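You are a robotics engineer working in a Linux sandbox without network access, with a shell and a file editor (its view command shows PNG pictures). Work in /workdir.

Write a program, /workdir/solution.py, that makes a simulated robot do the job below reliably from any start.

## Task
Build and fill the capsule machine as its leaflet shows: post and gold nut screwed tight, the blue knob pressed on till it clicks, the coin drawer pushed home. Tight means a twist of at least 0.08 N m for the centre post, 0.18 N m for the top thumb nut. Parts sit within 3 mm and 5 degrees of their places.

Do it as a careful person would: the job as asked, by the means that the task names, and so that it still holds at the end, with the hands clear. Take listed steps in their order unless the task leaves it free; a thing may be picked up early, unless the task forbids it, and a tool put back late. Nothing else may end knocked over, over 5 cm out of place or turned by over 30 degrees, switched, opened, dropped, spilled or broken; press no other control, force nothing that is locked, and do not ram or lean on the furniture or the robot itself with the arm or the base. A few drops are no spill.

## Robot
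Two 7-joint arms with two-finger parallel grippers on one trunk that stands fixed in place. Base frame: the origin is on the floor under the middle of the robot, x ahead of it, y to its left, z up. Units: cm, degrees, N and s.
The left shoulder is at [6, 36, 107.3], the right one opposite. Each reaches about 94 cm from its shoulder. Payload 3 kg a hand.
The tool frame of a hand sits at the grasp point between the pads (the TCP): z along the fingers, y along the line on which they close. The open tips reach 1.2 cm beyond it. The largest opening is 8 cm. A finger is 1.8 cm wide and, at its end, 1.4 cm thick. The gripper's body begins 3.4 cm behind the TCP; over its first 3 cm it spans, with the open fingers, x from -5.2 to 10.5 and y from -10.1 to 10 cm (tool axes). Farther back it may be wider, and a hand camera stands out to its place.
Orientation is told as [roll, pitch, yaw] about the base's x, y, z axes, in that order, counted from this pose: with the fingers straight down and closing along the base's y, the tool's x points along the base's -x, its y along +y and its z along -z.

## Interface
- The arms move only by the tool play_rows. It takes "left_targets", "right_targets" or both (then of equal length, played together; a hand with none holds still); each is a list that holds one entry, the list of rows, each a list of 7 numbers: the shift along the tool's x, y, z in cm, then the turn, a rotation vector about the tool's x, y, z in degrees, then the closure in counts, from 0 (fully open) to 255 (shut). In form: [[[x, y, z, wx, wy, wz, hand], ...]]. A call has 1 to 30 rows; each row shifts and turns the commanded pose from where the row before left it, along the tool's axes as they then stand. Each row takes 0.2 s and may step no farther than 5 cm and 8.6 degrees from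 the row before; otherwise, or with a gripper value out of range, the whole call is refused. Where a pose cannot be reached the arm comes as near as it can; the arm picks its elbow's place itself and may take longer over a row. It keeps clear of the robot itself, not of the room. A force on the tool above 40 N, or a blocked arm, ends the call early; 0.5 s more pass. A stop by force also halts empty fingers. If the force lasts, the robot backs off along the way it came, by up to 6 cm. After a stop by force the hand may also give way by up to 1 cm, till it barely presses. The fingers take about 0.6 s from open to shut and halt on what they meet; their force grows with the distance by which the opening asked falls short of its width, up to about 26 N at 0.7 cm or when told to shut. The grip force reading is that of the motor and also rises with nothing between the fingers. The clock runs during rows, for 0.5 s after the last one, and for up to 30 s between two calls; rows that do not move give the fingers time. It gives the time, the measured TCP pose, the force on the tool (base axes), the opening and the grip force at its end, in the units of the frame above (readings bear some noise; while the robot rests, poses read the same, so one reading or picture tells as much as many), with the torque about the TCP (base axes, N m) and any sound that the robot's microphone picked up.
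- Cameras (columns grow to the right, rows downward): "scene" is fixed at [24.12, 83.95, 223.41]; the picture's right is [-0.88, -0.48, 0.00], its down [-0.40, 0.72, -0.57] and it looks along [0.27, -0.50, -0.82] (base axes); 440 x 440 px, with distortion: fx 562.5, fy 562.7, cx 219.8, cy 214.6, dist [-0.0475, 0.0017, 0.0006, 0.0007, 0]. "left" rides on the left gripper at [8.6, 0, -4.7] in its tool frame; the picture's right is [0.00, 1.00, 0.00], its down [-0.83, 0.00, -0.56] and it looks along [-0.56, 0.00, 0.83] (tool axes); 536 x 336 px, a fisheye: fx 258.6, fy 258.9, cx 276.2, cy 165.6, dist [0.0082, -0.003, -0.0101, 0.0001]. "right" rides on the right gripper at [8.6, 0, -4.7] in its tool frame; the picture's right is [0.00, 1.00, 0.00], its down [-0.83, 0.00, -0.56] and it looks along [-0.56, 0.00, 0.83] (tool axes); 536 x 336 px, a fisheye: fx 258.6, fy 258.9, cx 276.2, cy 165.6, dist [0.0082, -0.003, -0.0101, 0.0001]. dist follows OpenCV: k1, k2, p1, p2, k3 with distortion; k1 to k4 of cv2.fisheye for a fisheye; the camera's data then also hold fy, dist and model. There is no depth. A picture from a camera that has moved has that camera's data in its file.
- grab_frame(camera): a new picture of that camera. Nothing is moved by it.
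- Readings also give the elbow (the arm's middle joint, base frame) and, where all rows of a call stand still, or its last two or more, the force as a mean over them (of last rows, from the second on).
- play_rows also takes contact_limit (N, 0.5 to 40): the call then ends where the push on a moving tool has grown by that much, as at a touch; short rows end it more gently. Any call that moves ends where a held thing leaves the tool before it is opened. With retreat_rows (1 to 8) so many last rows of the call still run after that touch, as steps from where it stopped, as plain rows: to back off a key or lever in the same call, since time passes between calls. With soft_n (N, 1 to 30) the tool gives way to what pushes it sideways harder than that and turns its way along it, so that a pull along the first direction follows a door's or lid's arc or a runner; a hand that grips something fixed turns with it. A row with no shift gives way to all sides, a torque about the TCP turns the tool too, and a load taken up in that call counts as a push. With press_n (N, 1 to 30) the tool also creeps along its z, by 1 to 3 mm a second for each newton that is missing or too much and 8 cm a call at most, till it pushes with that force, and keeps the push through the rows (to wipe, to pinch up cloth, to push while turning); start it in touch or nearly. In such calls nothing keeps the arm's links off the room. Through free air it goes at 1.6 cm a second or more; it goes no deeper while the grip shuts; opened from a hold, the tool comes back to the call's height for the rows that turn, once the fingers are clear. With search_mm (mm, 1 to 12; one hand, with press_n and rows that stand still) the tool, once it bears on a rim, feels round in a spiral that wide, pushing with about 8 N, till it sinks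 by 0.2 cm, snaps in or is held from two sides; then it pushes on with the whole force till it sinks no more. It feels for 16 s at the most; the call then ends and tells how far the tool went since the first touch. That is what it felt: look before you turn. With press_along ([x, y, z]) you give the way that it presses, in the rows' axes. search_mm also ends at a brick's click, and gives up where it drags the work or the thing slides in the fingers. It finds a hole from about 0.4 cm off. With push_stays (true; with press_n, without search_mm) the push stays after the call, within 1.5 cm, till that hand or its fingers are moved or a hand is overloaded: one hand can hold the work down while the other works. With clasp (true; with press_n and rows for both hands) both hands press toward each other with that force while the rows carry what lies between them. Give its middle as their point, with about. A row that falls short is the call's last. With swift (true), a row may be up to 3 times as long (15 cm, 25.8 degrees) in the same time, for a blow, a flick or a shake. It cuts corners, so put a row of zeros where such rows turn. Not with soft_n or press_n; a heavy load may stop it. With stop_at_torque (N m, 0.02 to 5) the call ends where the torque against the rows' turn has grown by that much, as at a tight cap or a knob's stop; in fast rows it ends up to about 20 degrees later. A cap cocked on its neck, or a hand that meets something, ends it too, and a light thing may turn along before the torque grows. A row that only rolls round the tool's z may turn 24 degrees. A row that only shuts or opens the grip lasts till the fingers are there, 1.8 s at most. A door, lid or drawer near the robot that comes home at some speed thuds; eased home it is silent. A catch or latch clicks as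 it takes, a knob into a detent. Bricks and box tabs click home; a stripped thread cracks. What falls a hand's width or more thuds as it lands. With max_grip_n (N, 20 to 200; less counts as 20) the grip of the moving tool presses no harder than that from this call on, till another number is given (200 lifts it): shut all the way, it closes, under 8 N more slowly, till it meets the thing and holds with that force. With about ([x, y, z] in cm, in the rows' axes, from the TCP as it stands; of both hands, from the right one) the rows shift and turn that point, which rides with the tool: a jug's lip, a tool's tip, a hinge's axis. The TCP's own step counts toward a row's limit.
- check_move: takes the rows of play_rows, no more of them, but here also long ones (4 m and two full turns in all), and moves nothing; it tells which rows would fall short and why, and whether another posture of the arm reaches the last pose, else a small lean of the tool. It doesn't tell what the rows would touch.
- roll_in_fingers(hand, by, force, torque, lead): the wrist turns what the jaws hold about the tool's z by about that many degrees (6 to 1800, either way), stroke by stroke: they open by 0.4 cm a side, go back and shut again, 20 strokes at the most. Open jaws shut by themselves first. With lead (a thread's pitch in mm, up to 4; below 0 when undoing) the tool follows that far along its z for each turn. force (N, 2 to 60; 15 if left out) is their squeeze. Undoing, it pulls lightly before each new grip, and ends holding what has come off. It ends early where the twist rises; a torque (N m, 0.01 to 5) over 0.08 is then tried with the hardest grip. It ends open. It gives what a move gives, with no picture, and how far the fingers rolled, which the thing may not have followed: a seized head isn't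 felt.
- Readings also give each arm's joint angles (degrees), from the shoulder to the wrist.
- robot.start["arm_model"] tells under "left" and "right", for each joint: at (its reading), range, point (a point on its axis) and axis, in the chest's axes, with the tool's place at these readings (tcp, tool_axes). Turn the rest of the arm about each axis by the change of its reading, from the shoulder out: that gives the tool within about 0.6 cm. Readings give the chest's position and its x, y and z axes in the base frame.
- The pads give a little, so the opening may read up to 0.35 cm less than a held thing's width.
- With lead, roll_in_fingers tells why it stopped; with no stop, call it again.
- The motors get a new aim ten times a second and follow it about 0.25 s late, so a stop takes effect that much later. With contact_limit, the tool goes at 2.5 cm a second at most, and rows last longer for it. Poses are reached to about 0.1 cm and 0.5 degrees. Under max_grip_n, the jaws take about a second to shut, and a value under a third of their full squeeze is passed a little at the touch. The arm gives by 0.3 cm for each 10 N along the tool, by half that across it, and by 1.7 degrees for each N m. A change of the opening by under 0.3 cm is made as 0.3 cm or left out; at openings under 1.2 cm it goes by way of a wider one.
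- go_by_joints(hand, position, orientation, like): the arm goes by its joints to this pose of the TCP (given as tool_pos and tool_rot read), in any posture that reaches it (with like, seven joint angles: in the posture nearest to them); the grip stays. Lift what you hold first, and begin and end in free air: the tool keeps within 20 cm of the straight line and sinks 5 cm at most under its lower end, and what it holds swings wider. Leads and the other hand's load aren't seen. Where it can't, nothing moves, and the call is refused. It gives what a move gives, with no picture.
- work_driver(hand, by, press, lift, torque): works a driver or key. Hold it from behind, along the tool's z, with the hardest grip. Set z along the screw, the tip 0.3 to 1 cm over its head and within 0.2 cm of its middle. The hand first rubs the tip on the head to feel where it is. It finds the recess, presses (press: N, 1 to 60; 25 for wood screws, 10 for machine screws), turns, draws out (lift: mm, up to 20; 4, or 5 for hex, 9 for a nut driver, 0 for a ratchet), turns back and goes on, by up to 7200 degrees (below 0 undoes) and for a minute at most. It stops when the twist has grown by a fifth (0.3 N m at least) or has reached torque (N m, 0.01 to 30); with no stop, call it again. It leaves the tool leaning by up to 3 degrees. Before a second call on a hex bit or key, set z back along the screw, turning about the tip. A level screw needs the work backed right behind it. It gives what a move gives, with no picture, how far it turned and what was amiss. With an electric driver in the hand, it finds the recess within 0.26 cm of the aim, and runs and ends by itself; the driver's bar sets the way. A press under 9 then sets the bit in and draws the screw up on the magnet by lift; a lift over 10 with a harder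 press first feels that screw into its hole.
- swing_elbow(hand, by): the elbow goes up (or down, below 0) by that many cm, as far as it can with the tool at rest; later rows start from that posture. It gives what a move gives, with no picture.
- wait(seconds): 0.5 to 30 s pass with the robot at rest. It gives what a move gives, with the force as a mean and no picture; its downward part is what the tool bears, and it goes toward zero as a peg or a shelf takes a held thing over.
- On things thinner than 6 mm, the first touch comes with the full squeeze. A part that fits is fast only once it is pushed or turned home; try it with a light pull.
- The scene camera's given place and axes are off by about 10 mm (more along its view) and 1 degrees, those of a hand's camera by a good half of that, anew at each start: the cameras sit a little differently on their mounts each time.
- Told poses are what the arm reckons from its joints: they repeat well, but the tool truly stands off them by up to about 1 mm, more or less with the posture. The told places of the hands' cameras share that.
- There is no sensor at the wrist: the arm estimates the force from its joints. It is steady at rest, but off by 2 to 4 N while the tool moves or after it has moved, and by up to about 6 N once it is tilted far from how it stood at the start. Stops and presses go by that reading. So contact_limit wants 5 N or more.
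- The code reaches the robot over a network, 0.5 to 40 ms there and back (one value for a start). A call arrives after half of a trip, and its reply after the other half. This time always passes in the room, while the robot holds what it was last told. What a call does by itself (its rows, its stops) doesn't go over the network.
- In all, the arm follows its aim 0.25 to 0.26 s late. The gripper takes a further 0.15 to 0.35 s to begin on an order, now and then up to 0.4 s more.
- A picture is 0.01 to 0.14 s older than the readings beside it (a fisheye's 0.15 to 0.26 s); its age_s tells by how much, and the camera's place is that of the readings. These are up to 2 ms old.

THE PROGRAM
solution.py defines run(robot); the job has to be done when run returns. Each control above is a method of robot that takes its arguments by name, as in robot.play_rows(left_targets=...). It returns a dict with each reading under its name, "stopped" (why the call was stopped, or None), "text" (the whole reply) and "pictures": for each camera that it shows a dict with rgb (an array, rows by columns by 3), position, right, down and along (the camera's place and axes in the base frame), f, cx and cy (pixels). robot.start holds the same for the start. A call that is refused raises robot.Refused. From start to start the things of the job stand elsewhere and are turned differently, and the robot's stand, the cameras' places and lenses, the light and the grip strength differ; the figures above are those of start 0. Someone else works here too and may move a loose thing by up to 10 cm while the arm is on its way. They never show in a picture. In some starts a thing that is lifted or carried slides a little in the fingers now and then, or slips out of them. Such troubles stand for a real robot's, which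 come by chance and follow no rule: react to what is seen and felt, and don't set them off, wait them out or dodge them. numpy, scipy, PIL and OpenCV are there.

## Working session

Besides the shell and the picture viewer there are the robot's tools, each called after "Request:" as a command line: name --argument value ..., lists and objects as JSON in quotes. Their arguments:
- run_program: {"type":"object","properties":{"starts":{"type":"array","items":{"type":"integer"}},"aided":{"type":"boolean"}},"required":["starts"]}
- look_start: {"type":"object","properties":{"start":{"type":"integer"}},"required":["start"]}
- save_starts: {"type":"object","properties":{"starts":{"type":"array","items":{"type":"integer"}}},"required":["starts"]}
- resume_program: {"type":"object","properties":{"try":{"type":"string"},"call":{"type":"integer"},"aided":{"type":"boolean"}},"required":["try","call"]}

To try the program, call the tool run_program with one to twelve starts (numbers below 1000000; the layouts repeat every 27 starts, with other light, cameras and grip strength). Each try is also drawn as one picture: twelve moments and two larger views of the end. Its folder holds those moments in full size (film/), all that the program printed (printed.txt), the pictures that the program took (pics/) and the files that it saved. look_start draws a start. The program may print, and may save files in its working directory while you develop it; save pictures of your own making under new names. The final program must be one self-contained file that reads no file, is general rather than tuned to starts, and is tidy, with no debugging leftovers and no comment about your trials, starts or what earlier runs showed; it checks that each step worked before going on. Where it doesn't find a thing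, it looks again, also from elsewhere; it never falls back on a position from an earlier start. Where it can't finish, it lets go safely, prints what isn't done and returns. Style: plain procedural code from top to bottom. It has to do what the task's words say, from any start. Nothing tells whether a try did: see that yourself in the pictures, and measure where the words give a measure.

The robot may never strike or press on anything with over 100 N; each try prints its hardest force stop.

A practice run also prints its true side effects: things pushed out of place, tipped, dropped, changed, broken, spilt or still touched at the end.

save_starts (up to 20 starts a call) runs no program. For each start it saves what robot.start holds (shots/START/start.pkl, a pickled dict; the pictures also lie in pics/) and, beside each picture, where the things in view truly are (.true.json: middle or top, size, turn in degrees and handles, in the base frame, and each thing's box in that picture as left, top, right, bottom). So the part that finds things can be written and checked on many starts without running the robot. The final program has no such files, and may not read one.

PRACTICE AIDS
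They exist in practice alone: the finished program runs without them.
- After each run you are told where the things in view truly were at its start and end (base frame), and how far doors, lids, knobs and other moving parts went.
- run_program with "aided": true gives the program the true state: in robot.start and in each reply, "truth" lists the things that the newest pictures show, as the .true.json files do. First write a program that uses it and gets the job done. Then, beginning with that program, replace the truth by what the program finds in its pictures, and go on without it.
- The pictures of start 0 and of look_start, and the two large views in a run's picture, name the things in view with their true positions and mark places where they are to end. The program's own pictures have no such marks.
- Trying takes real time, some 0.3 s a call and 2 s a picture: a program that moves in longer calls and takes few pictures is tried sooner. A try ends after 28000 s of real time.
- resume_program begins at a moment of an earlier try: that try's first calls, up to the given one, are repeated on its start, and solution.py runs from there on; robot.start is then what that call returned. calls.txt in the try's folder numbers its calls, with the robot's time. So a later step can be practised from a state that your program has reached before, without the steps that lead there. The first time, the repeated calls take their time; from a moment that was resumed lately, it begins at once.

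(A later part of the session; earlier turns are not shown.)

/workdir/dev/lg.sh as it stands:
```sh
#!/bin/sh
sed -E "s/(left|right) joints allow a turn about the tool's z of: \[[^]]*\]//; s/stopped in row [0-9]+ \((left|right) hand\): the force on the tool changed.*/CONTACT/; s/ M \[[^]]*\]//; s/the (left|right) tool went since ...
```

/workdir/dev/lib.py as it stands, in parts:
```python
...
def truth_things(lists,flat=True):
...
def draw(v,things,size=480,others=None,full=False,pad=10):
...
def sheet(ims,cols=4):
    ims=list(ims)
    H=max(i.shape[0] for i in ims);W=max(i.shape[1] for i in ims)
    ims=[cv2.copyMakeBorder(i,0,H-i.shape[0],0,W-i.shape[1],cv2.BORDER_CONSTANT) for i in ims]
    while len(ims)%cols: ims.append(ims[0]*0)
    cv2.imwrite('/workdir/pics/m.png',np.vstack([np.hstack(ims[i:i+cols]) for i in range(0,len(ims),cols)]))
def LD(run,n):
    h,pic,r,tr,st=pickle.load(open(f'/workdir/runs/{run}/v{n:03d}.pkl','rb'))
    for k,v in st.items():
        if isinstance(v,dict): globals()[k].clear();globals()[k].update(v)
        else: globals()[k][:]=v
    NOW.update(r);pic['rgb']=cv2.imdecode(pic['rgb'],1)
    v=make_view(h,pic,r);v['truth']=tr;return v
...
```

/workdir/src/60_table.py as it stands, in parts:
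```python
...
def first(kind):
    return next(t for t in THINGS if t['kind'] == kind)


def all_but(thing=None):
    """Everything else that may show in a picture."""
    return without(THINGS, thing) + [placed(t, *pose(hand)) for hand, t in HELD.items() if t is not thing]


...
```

View /workdir/pics/m.png

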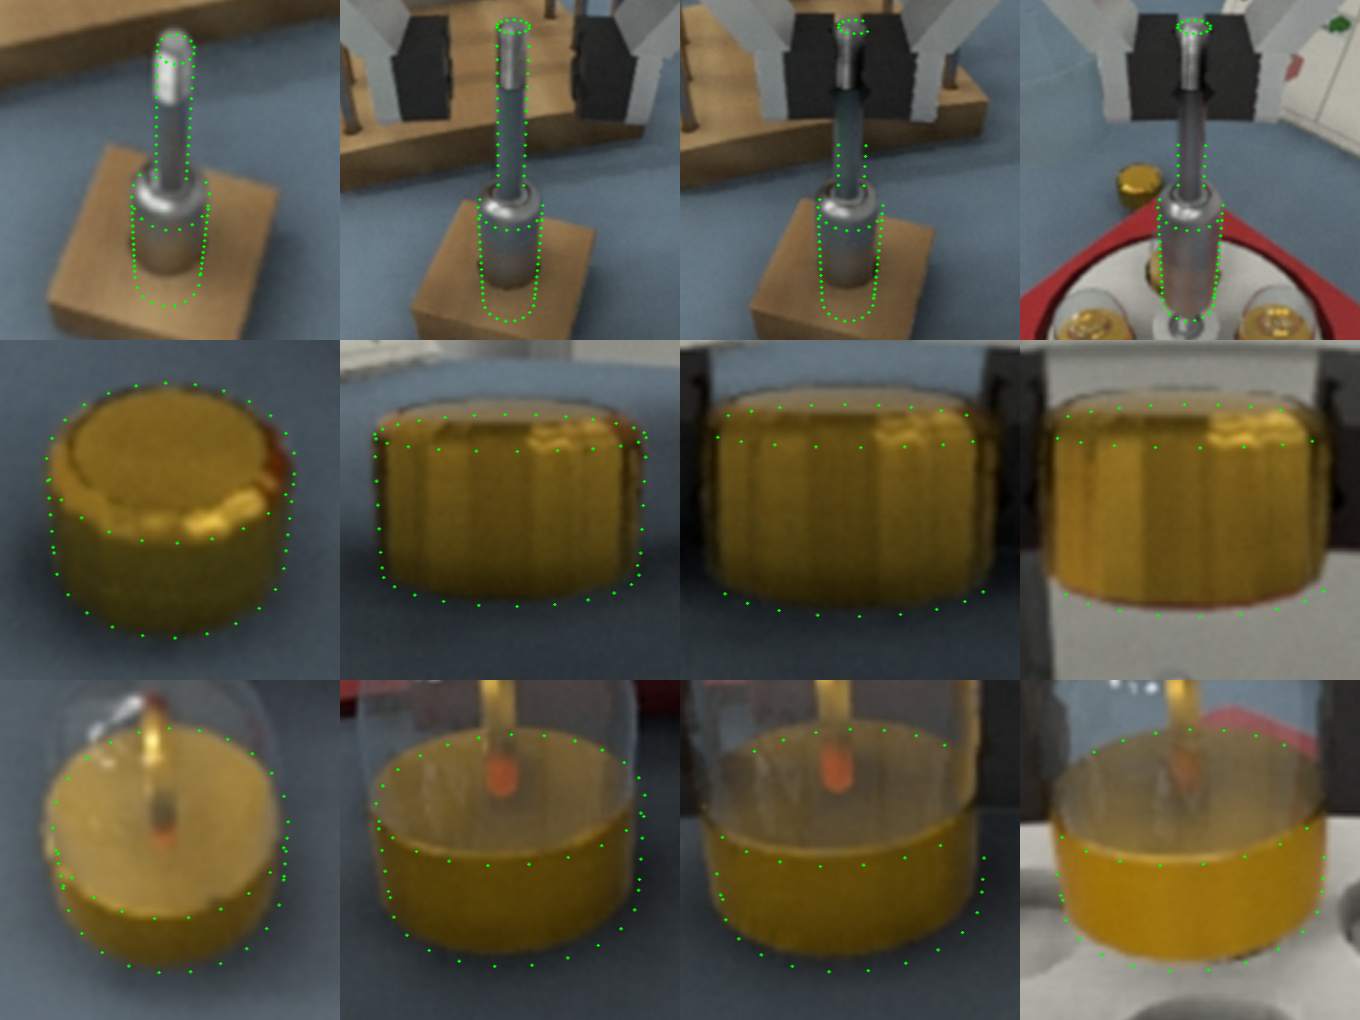

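Request:
resume_program --try "016_start1" --call 492 --aided true

```text
start 1: the program ran to its end; ended at 1137 s after 85 calls; force stops 2, the hardest at 47 N; side effects: lucky dial is still touched; lucky coins is still touched; picture: runs/017_start1/film.png
truly, at the start (base frame, cm): capsule machine base middle [76.9, -5.3, 78.8], turned -93.0 degrees; capsule wheel middle [66.3, 12.9, 75.2], turned -83.0 degrees; ring capsule middle [59.2, -11.2, 75.7], turned 80.0 degrees; ring capsule middle [72.7, -18.4, 75.7], turned 158.0 degrees; ring capsule middle [72.9, -26.2, 75.7], turned 95.0 degrees; ring capsule middle [63.0, -21.8, 75.7], turned 152.0 degrees; hopper tube middle [83.7, 20.9, 77.6], turned -66.0 degrees; hopper lid middle [83.3, -22.1, 75.9], turned -103.0 degrees; coin drawer middle [67.1, 27.3, 74.9], turned -86.0 degrees; centre post middle [77.5, 34.2, 78.9], turned -123.0 degrees; top thumb nut middle [81.5, 9.0, 74.9], turned -74.0 degrees; turn knob middle [60.9, 34.9, 74.9], turned -81.0 degrees; tall wire hoop middle [79.0, 42.6, 80.3], turned 0.0 degrees; post holder middle [77.5, 34.2, 75.0], turned -123.0 degrees; low wire hoop middle [79.0, 46.1, 78.5], turned 0.0 degrees
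truly, at the end (base frame, cm): capsule machine base middle [68.5, -1.9, 78.8], turned -96.0 degrees; capsule wheel middle [71.6, -2.3, 81.2], turned -95.0 degrees; ring capsule middle [69.0, -4.4, 82.1], turned 47.0 degrees; ring capsule middle [69.5, 0.3, 82.1], turned 154.0 degrees; ring capsule middle [74.2, -0.1, 82.1], turned 134.0 degrees; ring capsule middle [73.7, -4.8, 82.1], turned 121.0 degrees; hopper tube middle [71.6, -2.2, 83.6], turned -86.0 degrees; hopper lid middle [71.7, -2.3, 88.4], turned -79.0 degrees; coin drawer middle [55.1, -4.0, 77.0], turned -96.0 degrees; centre post middle [71.6, -2.3, 87.0], turned -158.0 degrees; top thumb nut middle [71.6, -2.3, 91.3], turned -163.0 degrees; turn knob middle [54.8, -4.1, 74.9], turned 145.0 degrees
```

```bash
cd /workdir; dev/lg.sh runs/017_start1/log.txt 200 | grep -v "look [0-9]* [a-z]* \[[^]]*\]$" | head -70
```

```text
 945.9 #5      refit base sup 0.87 seen 127 match 0.94 moved [-0.15 -0.2   0.  ] err [-0.13 -0.02 -0.02] dyaw 0
 948.9 #7 TRUTH {('e post', 71.1, -2.3, 87.0, -159.0, 0), ('mb nut', 71.1, -2.3, 91.3, -96.0, 0), ('e base', 68.0, -1.9, 78.8, -98.0, 0)}
 948.9 #8     roll right {'by': 50, 'force': 60, 'torque': 0.15, 'lead': 1} [70.98, -2.29, 91.59] F [0.0, 1.0, 1.5] w 4.45 fingers rolled: 0.0 strokes: 2 stopped: the twist at the wrist rose to the to
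 962.1 #8 TRUTH {('mb nut', 71.0, -2.2, 91.3, -99.0, 0), ('e base', 67.9, -1.8, 78.8, -98.0, 0), ('e post', 71.0, -2.2, 87.0, -159.0, 0)}
 962.1 #9     roll right {'by': 50, 'force': 60, 'torque': 0.19, 'lead': 1} [70.99, -2.29, 91.6] F [-0.5, 0.5, 1.2] w 4.45 fingers rolled: 1.0 strokes: 2 stopped: the twist at the wrist rose to the to
 975.0 #9 TRUTH {('e base', 67.9, -1.8, 78.8, -98.0, 0), ('mb nut', 71.0, -2.2, 91.3, -107.0, 0), ('e post', 71.0, -2.2, 87.0, -159.0, 0)}
 975.0 #10     roll right {'by': 50, 'force': 60, 'torque': 0.22, 'lead': 1} [70.99, -2.28, 91.61] F [-0.9, 1.7, 2.7] w 4.45 fingers rolled: 2.0 strokes: 2 stopped: the twist at the wrist rose to the 
 987.8 #10 TRUTH {('mb nut', 71.0, -2.2, 91.3, -116.0, 0), ('e base', 67.9, -1.8, 78.8, -98.0, 0), ('e post', 71.0, -2.2, 87.0, -159.0, 0)}
 987.8 #11     roll right {'by': 50, 'force': 60, 'torque': 0.25, 'lead': 1} [70.97, -2.29, 91.62] F [-1.3, 1.7, 1.3] w 4.45 fingers rolled: 2.0 strokes: 2 stopped: the twist at the wrist rose to the 
1000.7 #11 TRUTH {('e base', 67.9, -1.8, 78.8, -98.0, 0), ('e post', 71.0, -2.2, 87.0, -159.0, 0), ('mb nut', 71.0, -2.2, 91.3, -125.0, 0)}
1000.7 #12     roll right {'by': 50, 'force': 60, 'torque': 0.28, 'lead': 1} [70.98, -2.28, 91.63] F [1.0, 0.6, -0.4] w 4.45 fingers rolled: 1.0 strokes: 2 stopped: the twist at the wrist rose to the 
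1014.0 #12 TRUTH {('e post', 71.0, -2.2, 87.0, -159.0, 0), ('e base', 67.9, -1.8, 78.8, -97.0, 0), ('mb nut', 71.0, -2.2, 91.3, -141.0, 0)}
1014.0 #13     roll right {'by': 50, 'force': 60, 'torque': 0.32, 'lead': 1} [70.99, -2.28, 91.64] F [-1.5, 1.6, -0.2] w 4.45 fingers rolled: 7.0 strokes: 2 stopped: the twist at the wrist rose to the
1028.0 #13 TRUTH {('mb nut', 71.0, -2.2, 91.3, -162.0, 0), ('e post', 71.0, -2.2, 87.0, -159.0, 0), ('e base', 67.9, -1.8, 78.8, -97.0, 0)}
1028.0 #14     roll right {'by': 50, 'force': 60, 'torque': 0.38, 'lead': 1} [71.0, -2.25, 91.66] F [-1.9, 1.5, -0.2] w 4.45 fingers rolled: 1.0 strokes: 2 stopped: the twist at the wrist rose to the 
1041.0 #14 TRUTH {('mb nut', 71.0, -2.2, 91.3, -164.0, 0), ('e post', 71.0, -2.2, 87.0, -159.0, 0), ('e base', 67.9, -1.8, 78.8, -97.0, 0)}
1042.1 #15 == press_knob
1056.2 #17   plan knob [60.79 35.11 74.  ] left yaw -120 tilt 20 room 2.0 cpu 11.0
1063.6 #21      refit knob sup 0.53 seen 47 match 0.91 moved [-0.03 -0.27  0.  ] err [-0.14 -0.06  0.  ]
1067.5 #25      refit knob sup 0.51 seen 47 match 0.85 moved [-0.14 -0.14  0.  ] err [-0.28 -0.2   0.  ]
1070.9 #29      refit knob sup 0.36 seen 33 match 0.70 moved [-0.72 -0.76  0.  ] err [-0.9  -1.06  0.  ]
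1070.9 #29   held w 3.07 off [-0.96  0.    0.4 ] err [-0.66 -1.2   0.  ]
1077.4 #33    look 5 left [60.15 -4.46 83.18] held err [1.46 0.28 0.07]
1077.4 #33      refit base sup 0.65 seen 150 match 0.83 moved [0.24 0.35 0.  ] err [ 0.21  0.18 -0.02] dyaw 0
1078.2 #34   over seat [-9.36 -3.3   4.05] yaw 8
1078.2 #35     play left {'contact_limit': 6} [60.58, -4.36, 80.6] F [-2.7, 0.0, -1.8] w 3.07 CONTACT
1080.6 #36     play left {'press_n': 6, 'search_mm': 3} [60.86, -3.86, 80.42] F [-2.1, -0.4, -0.1] w 3.04 went: [0.25, 0.52, -0.19]  it sank and bears again, or is held from two sides; the commanded p
1093.0 #37     play left {'contact_limit': 6} [60.86, -3.87, 80.41] F [-2.0, 0.2, -0.4] w 3.04 CONTACT
1094.0 #38     play left {'press_n': 6, 'search_mm': 3} [60.37, -3.4, 79.57] F [-2.7, 0.2, 0.7] w 3.04 went: [-0.47, 0.49, -0.83]  it sank and bears again, or is held from two sides; the commanded pos
1105.4 #38   lowered; short [ 0.16 -0.79  0.03]
1105.4 #39     play left {'press_n': 10} [60.37, -3.39, 79.56] F [-5.2, 2.7, 9.0] w 3.04
1106.9 #40     play left {'press_n': 15} [60.38, -3.39, 79.55] F [-6.8, 4.5, 15.2] w 3.04
1108.5 #41     play left {'press_n': 20} [60.39, -3.4, 79.54] F [-8.2, 5.9, 18.9] w 3.04
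1110.0 #42     play left {'press_n': 25} [60.4, -3.41, 79.54] F [-9.7, 7.3, 25.3] w 3.04
1111.5 #43     play left {'press_n': 30} [60.4, -3.42, 79.54] F [-10.8, 8.4, 29.6] w 3.04
1117.1 #47   seated knob err [ 6.84 -0.14  4.05] tilt 0/180 | base err [-0.39  0.28 -0.02] dyaw -1
1117.1 #47 TRUTH {('n knob', 54.7, -4.0, 74.9, 146.0, 180), ('e base', 68.5, -1.9, 78.8, -96.0, 0)}
1117.1 #47 == push_drawer
1117.1 #48   plan drawer [67.1  27.42 74.  ] left yaw 4 tilt 10 room 2.0 cpu 0.3
1122.2 #52      refit drawer sup 0.83 seen 83 match 0.95 moved [ 0.21 -0.04  0.  ] err [0.21 0.09 0.02] dyaw 0
1126.1 #56      refit drawer sup 0.51 seen 73 match 0.80 moved [0.54 0.01 0.  ] err [0.75 0.1  0.02] dyaw 0
1126.1 #57     play left {} [64.8, 27.18, 75.41] F [-2.3, -1.3, -0.4] w 3.15  the force on the tool passed its limit at 40 N (the readings are from after the 
1129.2 #60      refit drawer sup 0.73 seen 15 match 0.74 moved [-0.15 -0.01  0.  ] err [ 0.59  0.19 -0.08] dyaw 1
1129.2 #60   held w 1.13 off [ 0.09  0.   -0.04] err [ 0.59  0.21 -0.08] dyaw 1
1134.3 #64    look 10 left [52.06 -2.99 82.74] held err [ 0.63  0.04 -0.02] dyaw 1
1134.3 #64      refit base sup 0.71 seen 70 match 0.84 moved [ 0.67 -0.04  0.  ] err [ 0.26  0.15 -0.02] dyaw 1
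1136.5 #67     play left {} [52.8, -3.73, 77.0] F [-2.5, -0.2, -0.9] w 1.15  the force on the tool passed its limit at 47 N (the readings are from after the 
1137.3 #67 !! Setback in settle the hand did not get to its place
1137.3 #67 CRASH Traceback (most recent call last):
  File "solution.py", line 1343, in run
    resumed(_Robot(robot))
    ~~~~~~~^^^^^^^^^^^^^^^
  File "solution.py", line 1367, in resumed
    push_drawer(robot);_T(robot,'drawer','base')
    ~~~~~~~~~~~^^^^^^^
  File "solution.py", line 1302, in f
    r = g(*a, **k)
  File "solution.py", line 1235, in push_drawer
    seat = bring_over_seat(robot, hand)
  File "solution.py", line 1302, in f
    r = g(*a, **k)
  File "solution.py", line 1047, in bring_over_seat
    (settle if i else travel)(robot, hand, *holding(HELD[hand], on_machine(stop)))
    ~~~~~~~~~~~~~~~~~~~~~~~~~^^^^^^^^^^^^^^^^^^^^^^^^^^^^^^^^^^^^^^^^^^^^^^^^^^^^^
  File "solution.py", line 1302, in f
    r = g(*a, **k)
  File "solution.py", line 633, in settle
    raise Setback('the hand did not get to its place')
<run_path>.Setback: the hand did not get to its place
```

View /workdir/runs/017_start1/film.png

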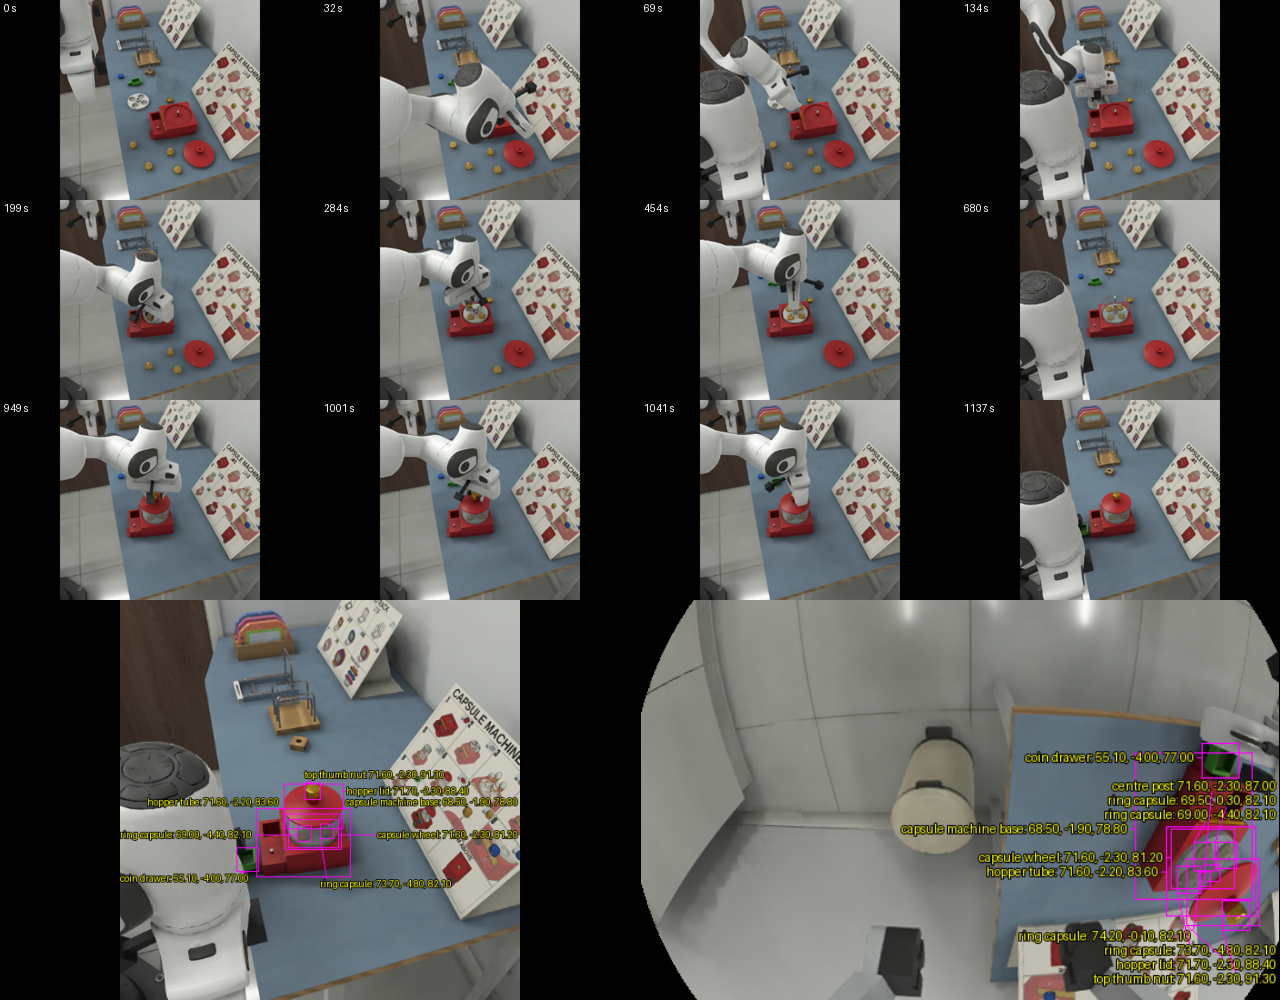

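```bash
cd /workdir && cat > /tmp/a.py <<'E'
exec(open('/workdir/dev/lib.py').read())
ims=[]
for n,k in ((2,'knob'),(3,'knob'),(4,'knob'),(5,'knob'),(7,'drawer'),(8,'drawer'),(9,'drawer'),(10,'drawer')):
    v=LD('017_start1',n);T=[t for t in truth_things([v['truth']],False) if t['kind']==k]
    t=min(T,key=lambda t:np.linalg.norm(t['p']-v['p']))
    if t['p'][2]<75: t['p'][2]=74
    ims.append(draw(v,[t],340,pad=20))
for n in (5,10):
    v=LD('017_start1',n);ims.append(draw(v,[first('base')],680,others=all_but(first('base')),full=True))
sheet(ims[:8],4);a=cv2.imread('/workdir/pics/m.png');cv2.imwrite('/workdir/pics/m.png',np.vstack([a,np.hstack(ims[8:])]))
E
python3 /tmp/a.py
```

```text
(no output)
```

View /workdir/pics/m.png

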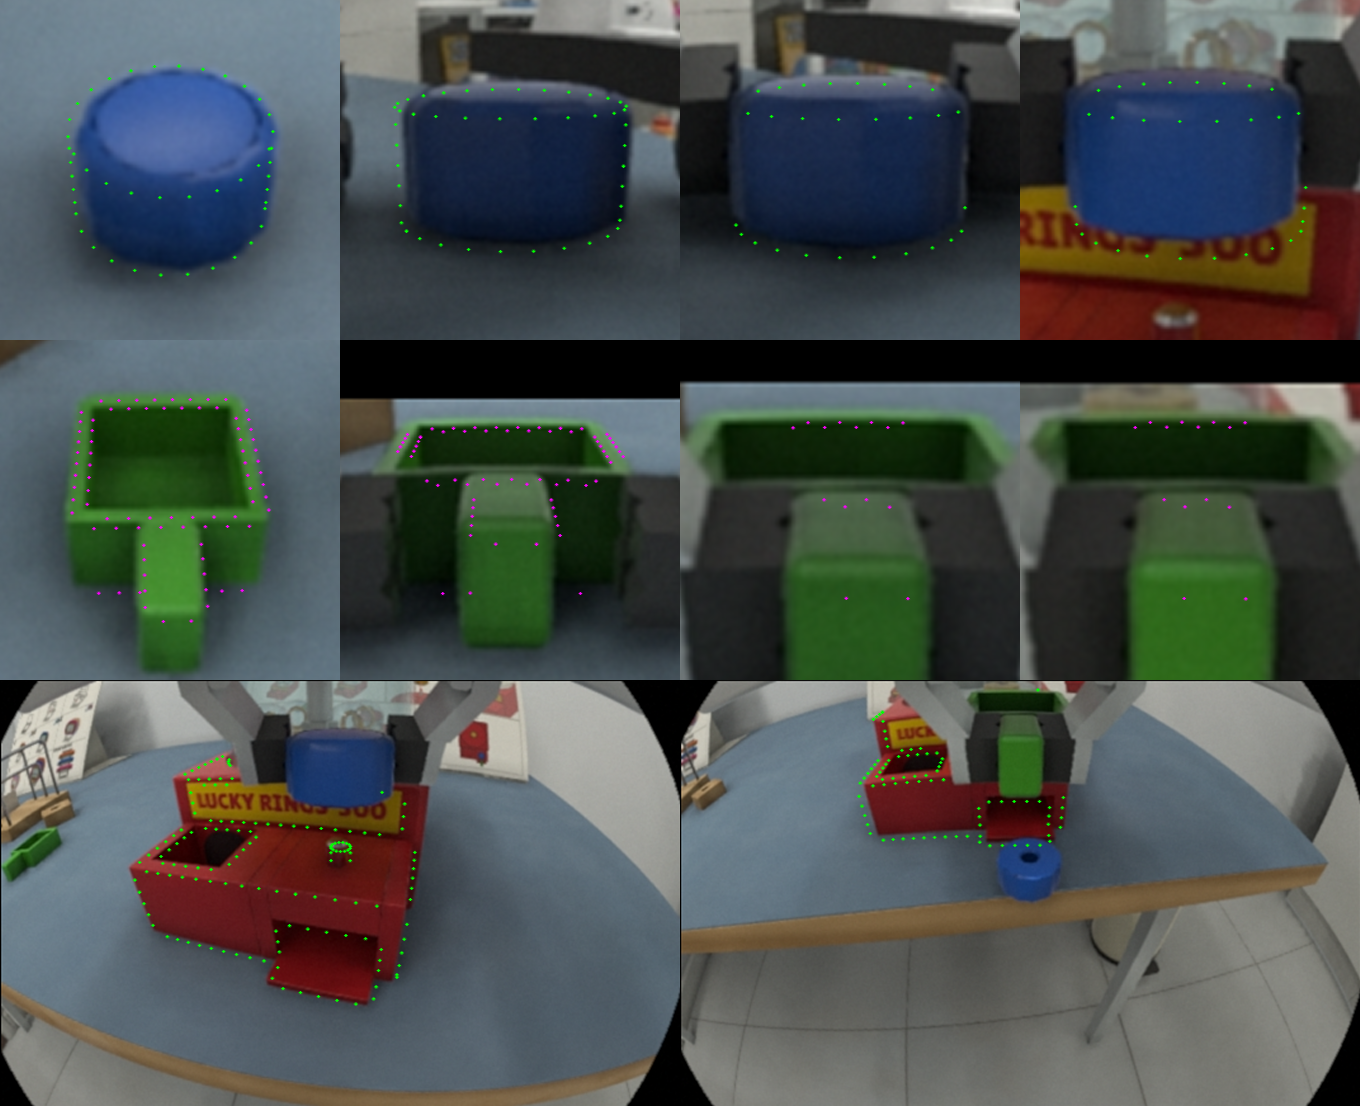

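```bash
cd /workdir; wc -l src/*.py; cat src/10_head.py src/20_shapes.py
```

```text
   55 src/10_head.py
  164 src/20_shapes.py
  180 src/30_vision.py
  154 src/40_find.py
  166 src/50_motion.py
  136 src/60_table.py
  236 src/70_handling.py
  165 src/80_steps.py
 1256 total
"""Builds and fills the capsule machine. Lengths are in cm, angles in degrees.

A thing is a dict with its kind, its place p and its axes R. Its own frame has the origin in the
middle of its underside and z up; the machine's x points from its front to its back.
"""
import cv2
import numpy as np
from scipy.spatial.transform import Rotation

X, Y, Z = np.eye(3)
ZERO = np.zeros(3)
DOWN = np.diag([-1.0, 1.0, -1.0])
TABLE = 74.0
SHOULDER = {'left': np.array([6.0, 36.0, 107.3]), 'right': np.array([6.0, -36.0, 107.3])}
LENS = np.array([8.6, 0.0, -4.7])
LENS_AXES = np.array([[0.0, 1.0, 0.0], [-0.8290, 0.0, -0.5592], [-0.5592, 0.0, 0.8290]]).T


class Setback(Exception):
    """A step went wrong, and may be tried again."""


class Unfinished(Exception):
    """The job can't be taken any further."""


def turn(vector):
    return Rotation.from_rotvec(np.array(vector, float), degrees=True).as_matrix()


def turn_of(R):
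    return Rotation.from_matrix(R).as_rotvec(degrees=True)


def unit(v):
    return v / (np.linalg.norm(v, axis=-1, keepdims=True) + 1e-12)


def heading(v):
    return np.degrees(np.arctan2(v[1], v[0]))


def wrap(angle, period=360):
    return (angle + period / 2) % period - period / 2


def lean(thing):
    return np.degrees(np.arccos(np.clip(thing['R'][2, 2], -1, 1)))


def hand_axes(yaw, tilt):
    """The tool's axes with the camera facing yaw and the fingers tilted that way by tilt."""
    return turn(yaw * Z) @ turn(-tilt * Y) @ DOWN


# ---------------------------------------------------------------- shapes of the parts and the hand

def box(x0, x1, y0, y1, z0, z1):
    """A solid is its middle, its half sizes and whether it is round about z."""
    low, high = np.array([x0, y0, z0], float), np.array([x1, y1, z1], float)
    return (low + high) / 2, (high - low) / 2, False


def disc(r, z0, z1, x=0, y=0):
    return (*box(x - r, x + r, y - r, y + r, z0, z1)[:2], True)


def line(a, b, step=0.8):
    """An edge is a row of points, each followed by the edge's direction there."""
    a, b = np.array(a, float), np.array(b, float)
    n = max(2, round(np.linalg.norm(b - a) / step))
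    share = 0.06 + 0.88 * (np.arange(n) + 0.5) / n
    return np.c_[a + share[:, None] * (b - a), np.tile(unit(b - a), (n, 1))]


def ring(r, z, x=0, y=0):
    a = np.linspace(0, 2 * np.pi, int(12 + 8 * r), endpoint=False)
    return np.c_[x + r * np.cos(a), y + r * np.sin(a), z + 0 * a, -np.sin(a), np.cos(a), 0 * a]


def path(*corners, step=0.8):
    return np.vstack([line(a, b, step) for a, b in zip(corners, corners[1:])])


def oblong(x0, x1, y0, y1, z, step=0.8):
    return path((x0, y0, z), (x1, y0, z), (x1, y1, z), (x0, y1, z), (x0, y0, z), step=step)


def skin(solid, step=0.4):
    """Points all over a solid's surface."""
    middle, half, is_round = solid
    axes = [np.linspace(-1, 1, int(2 * h / step) + 3) for h in half]
    q = np.stack(np.meshgrid(*axes), -1).reshape(-1, 3)
    q = q[np.abs(q).max(1) == 1]
    if is_round:
        q[:, :2] = unit(q[:, :2]) * np.abs(q[:, :2]).max(1, keepdims=True)
    return middle + q * half


def shape(colour, period, solids, edges, flanks=(), clear=()):
    """period: the turn after which it looks the same, 0 if round; flanks: round solids with outlines of their own."""
    return {'colour': colour, 'period': period, 'solids': solids, 'edges': np.vstack(edges), 'flanks': flanks,
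            'skin': np.vstack([skin(s) for s in [*solids, *clear]]), 'clear': list(clear),
            'hulls': [skin(s, s[1][0] / 2 if s[2] else 99) for s in solids]}


POCKETS = [(2.4, 2.4), (2.4, -2.4), (-2.4, 2.4), (-2.4, -2.4)]
SHAPES = {
    'base': shape(
        'red', 360,
        [box(-6.68, 6.68, -6.65, 6.65, 0, 6.72), box(-11.54, -6.6, -6.18, 6.18, 0, 4.03),
         box(-12.95, -11.5, -5.42, -1.17, 0, 0.25), disc(0.6, 6.7, 8.48), disc(0.3, 8.4, 9.55),
         disc(0.38, 4, 4.93, -9.36, -3.3)],
        [oblong(-6.68, 6.68, -6.65, 6.65, 6.72), ring(6.0, 6.72), ring(0.38, 4.93, -9.36, -3.3),
         path((-6.68, -6.65, 0), (6.68, -6.65, 0), (6.68, 6.65, 0), (-6.68, 6.65, 0)),
         path((-6.7, -6.18, 4.03), (-11.54, -6.18, 4.03), (-11.54, 6.18, 4.03), (-6.7, 6.18, 4.03)),
         path((-6.7, -6.18, 0), (-11.54, -6.18, 0), (-11.54, -6.18, 4.03)),
         path((-11.54, -1.1, 0), (-11.54, 6.18, 0), (-11.54, 6.18, 4.03)),
         line((-11.54, 6.18, 0), (-6.7, 6.18, 0)),
         path((-11.54, -5.42, 0.25), (-12.95, -5.42, 0.25), (-12.95, -1.17, 0.25), (-11.54, -1.17, 0.25)),
         path((-11.54, -5.4, 0.4), (-11.54, -5.4, 2.45), (-11.54, -1.17, 2.45), (-11.54, -1.17, 0.4)),
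         oblong(-10.74, -7.0, 1.33, 5.3, 4.03),
         path(*[(-6.7, y, z) for y, z in ((-5.5, 4.37), (-5.5, 6.4), (5.5, 6.4), (5.5, 4.37), (-5.5, 4.37))])],
        [disc(0.6, 6.8, 8.4), disc(0.3, 8.8, 9.5), disc(0.38, 4.1, 4.9, -9.36, -3.3)]),
    'wheel': shape(
        'grey', 90, [disc(5.3, 0, 1.2), disc(1.2, 1.1, 2.5)],
        [ring(5.3, 0), ring(5.3, 1.2), ring(1.2, 2.5), ring(0.62, 2.5)] + [ring(1.5, 1.2, *p) for p in POCKETS],
        [disc(1.2, 1.2, 2.5)]),
    'capsule': shape(
        'yellow', 0, [disc(1.4, 0, 1.25)], [ring(1.4, 0), ring(1.4, 1.25)], [disc(1.4, 0, 1.25)],
        [disc(1.33, 1.2, 2.8), disc(1.0, 2.7, 3.5)]),
    'holder': shape(
        'wood', 90, [box(-2.2, 2.2, -2.2, 2.2, 0, 2)],
        [oblong(-2.2, 2.2, -2.2, 2.2, z, 0.6) for z in (0, 2)]
        + [line((x, y, 0), (x, y, 2)) for x in (-2.2, 2.2) for y in (-2.2, 2.2)]),
    'post': shape(
        'grey', 0, [disc(0.8, 0, 4.2), disc(0.3, 4.1, 8.9)], [ring(0.8, 0), ring(0.8, 4.1), ring(0.3, 8.9)],
        [disc(0.8, 0, 4.1), disc(0.3, 4.4, 8.9)]),
    'tube': shape(None, 0, [], [ring(5.8, 7.2), ring(5.5, 7.2)], clear=[disc(5.8, 0, 7.2)]),
    'lid': shape(
        'red', 0, [disc(6.0, 0.8, 1.15), disc(5.4, 0, 0.9), disc(3.4, 1.1, 1.7), disc(1.3, 1.1, 3.9)],
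        [ring(6.0, 0.8), ring(6.0, 1.15), ring(1.3, 3.9), ring(0.38, 3.9)], [disc(1.3, 2.2, 3.9)]),
    'nut': shape('yellow', 0, [disc(1.5, 0, 1.6)], [ring(1.5, 0), ring(1.5, 1.6)], [disc(1.5, 0, 1.6)]),
    'knob': shape('blue', 0, [disc(1.6, 0, 1.7)], [ring(1.6, 0), ring(1.6, 1.7)], [disc(1.6, 0, 1.7)]),
    'drawer': shape(
        'green', 360, [box(-1.2, 3.7, -2.03, 2.03, 0, 1.85), box(-3.6, -1.1, -0.57, 0.57, 0.3, 1.7)],
        [oblong(-1.2, 3.7, -2.03, 2.03, z, 0.5) for z in (0, 1.85)]
        + [oblong(-0.9, 3.3, -1.73, 1.73, 1.85, 0.5),
           path((-1.2, -0.57, 1.7), (-3.6, -0.57, 1.7), (-3.6, 0.57, 1.7), (-1.2, 0.57, 1.7), step=0.5)]),
}
PALM = [box(-2.1, 2.1, -10.2, 10.2, -5, -3.4), box(-2.9, 2.9, -10.2, 10.2, -11.5, -4.8),
        box(-5.3, -2.8, -1.7, 1.7, -8, -4.5), box(7.3, 11.1, -1.5, 1.5, -8, -3.4),
        box(2.8, 9, -1.2, 1.2, -10.5, -7), disc(5, -26, -11), box(-3, 3, -9.5, 0, -16, -11)]


def fingers(opening):
    a = opening / 2
    return [box(-x, x, *sorted((side * y0, side * y1)), z0, z1) for side in (-1, 1)
            for x, y0, y1, z0, z1 in ((0.9, a, a + 1.45, -0.6, 1.2), (1.0, a + 0.2, a + 2.0, -1.5, -0.5),
                                      (1.1, a + 0.3, a + 2.7, -3.5, -1.4))]


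def new_thing(kind, p, R=np.eye(3)):
    """Its parts are the things that sit on it, given in its own frame."""
    return {'kind': kind, 'p': np.array(p, float), 'R': R, 'parts': []}


def placed(thing, p, R):
    """A thing that is given in the frame (p, R), in the robot's frame."""
    return {**thing, 'p': p + R @ thing['p'], 'R': R @ thing['R']}


def relative(thing, p, R):
    return placed(thing, -R.T @ p, R.T)


def with_parts(things):
    return [*things, *(placed(part, t['p'], t['R']) for t in things for part in t['parts'])]


def surface(*things):
    return np.vstack([SHAPES[t['kind']]['skin'] @ t['R'].T + t['p'] for t in with_parts(things)] + [np.zeros((0, 3))])


def bulk(thing):
    return SHAPES[thing['kind']]['solids'] + SHAPES[thing['kind']]['clear']


def distance(points, p, R, solids):
    """How far the nearest of the points is from solids in the frame (p, R); below 0 if it is inside."""
    q = (points - p) @ R
    least = np.inf
    for middle, half, is_round in solids:
        d = np.abs(q - middle)
        if is_round:
            d = np.c_[np.hypot(d[:, 0], d[:, 1]), d[:, 2]] - half[1:]
        else:
            d = d - half
        least = min(least, (np.linalg.norm(np.maximum(d, 0), axis=1) + np.minimum(d.max(1), 0)).min(initial=np.inf))
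    return least


def hidden(points, eye, p, R, solids, grow):
    """Which of the points the solids, grown a little, hide from the eye."""
    q = (points - p) @ R
    ray = (eye - points) @ R + 1e-9
    result = np.zeros(len(q), bool)
    for middle, half, is_round in solids:
        o, half = q - middle, half + grow
        ends = np.stack([(-half - o) / ray, (half - o) / ray])
        enter, leave = ends.min(0).max(1), ends.max(0).min(1)
        if is_round:
            a, b = (ray[:, :2] ** 2).sum(1), (o[:, :2] * ray[:, :2]).sum(1)
            root = np.sqrt(np.maximum(b * b - a * ((o[:, :2] ** 2).sum(1) - half[0] ** 2), 0))
            enter, leave = np.maximum(enter, (-b - root) / a), np.minimum(leave, (-b + root) / a)
        result |= (enter < leave) & (leave > 0) & (enter < 1)
    return result
```

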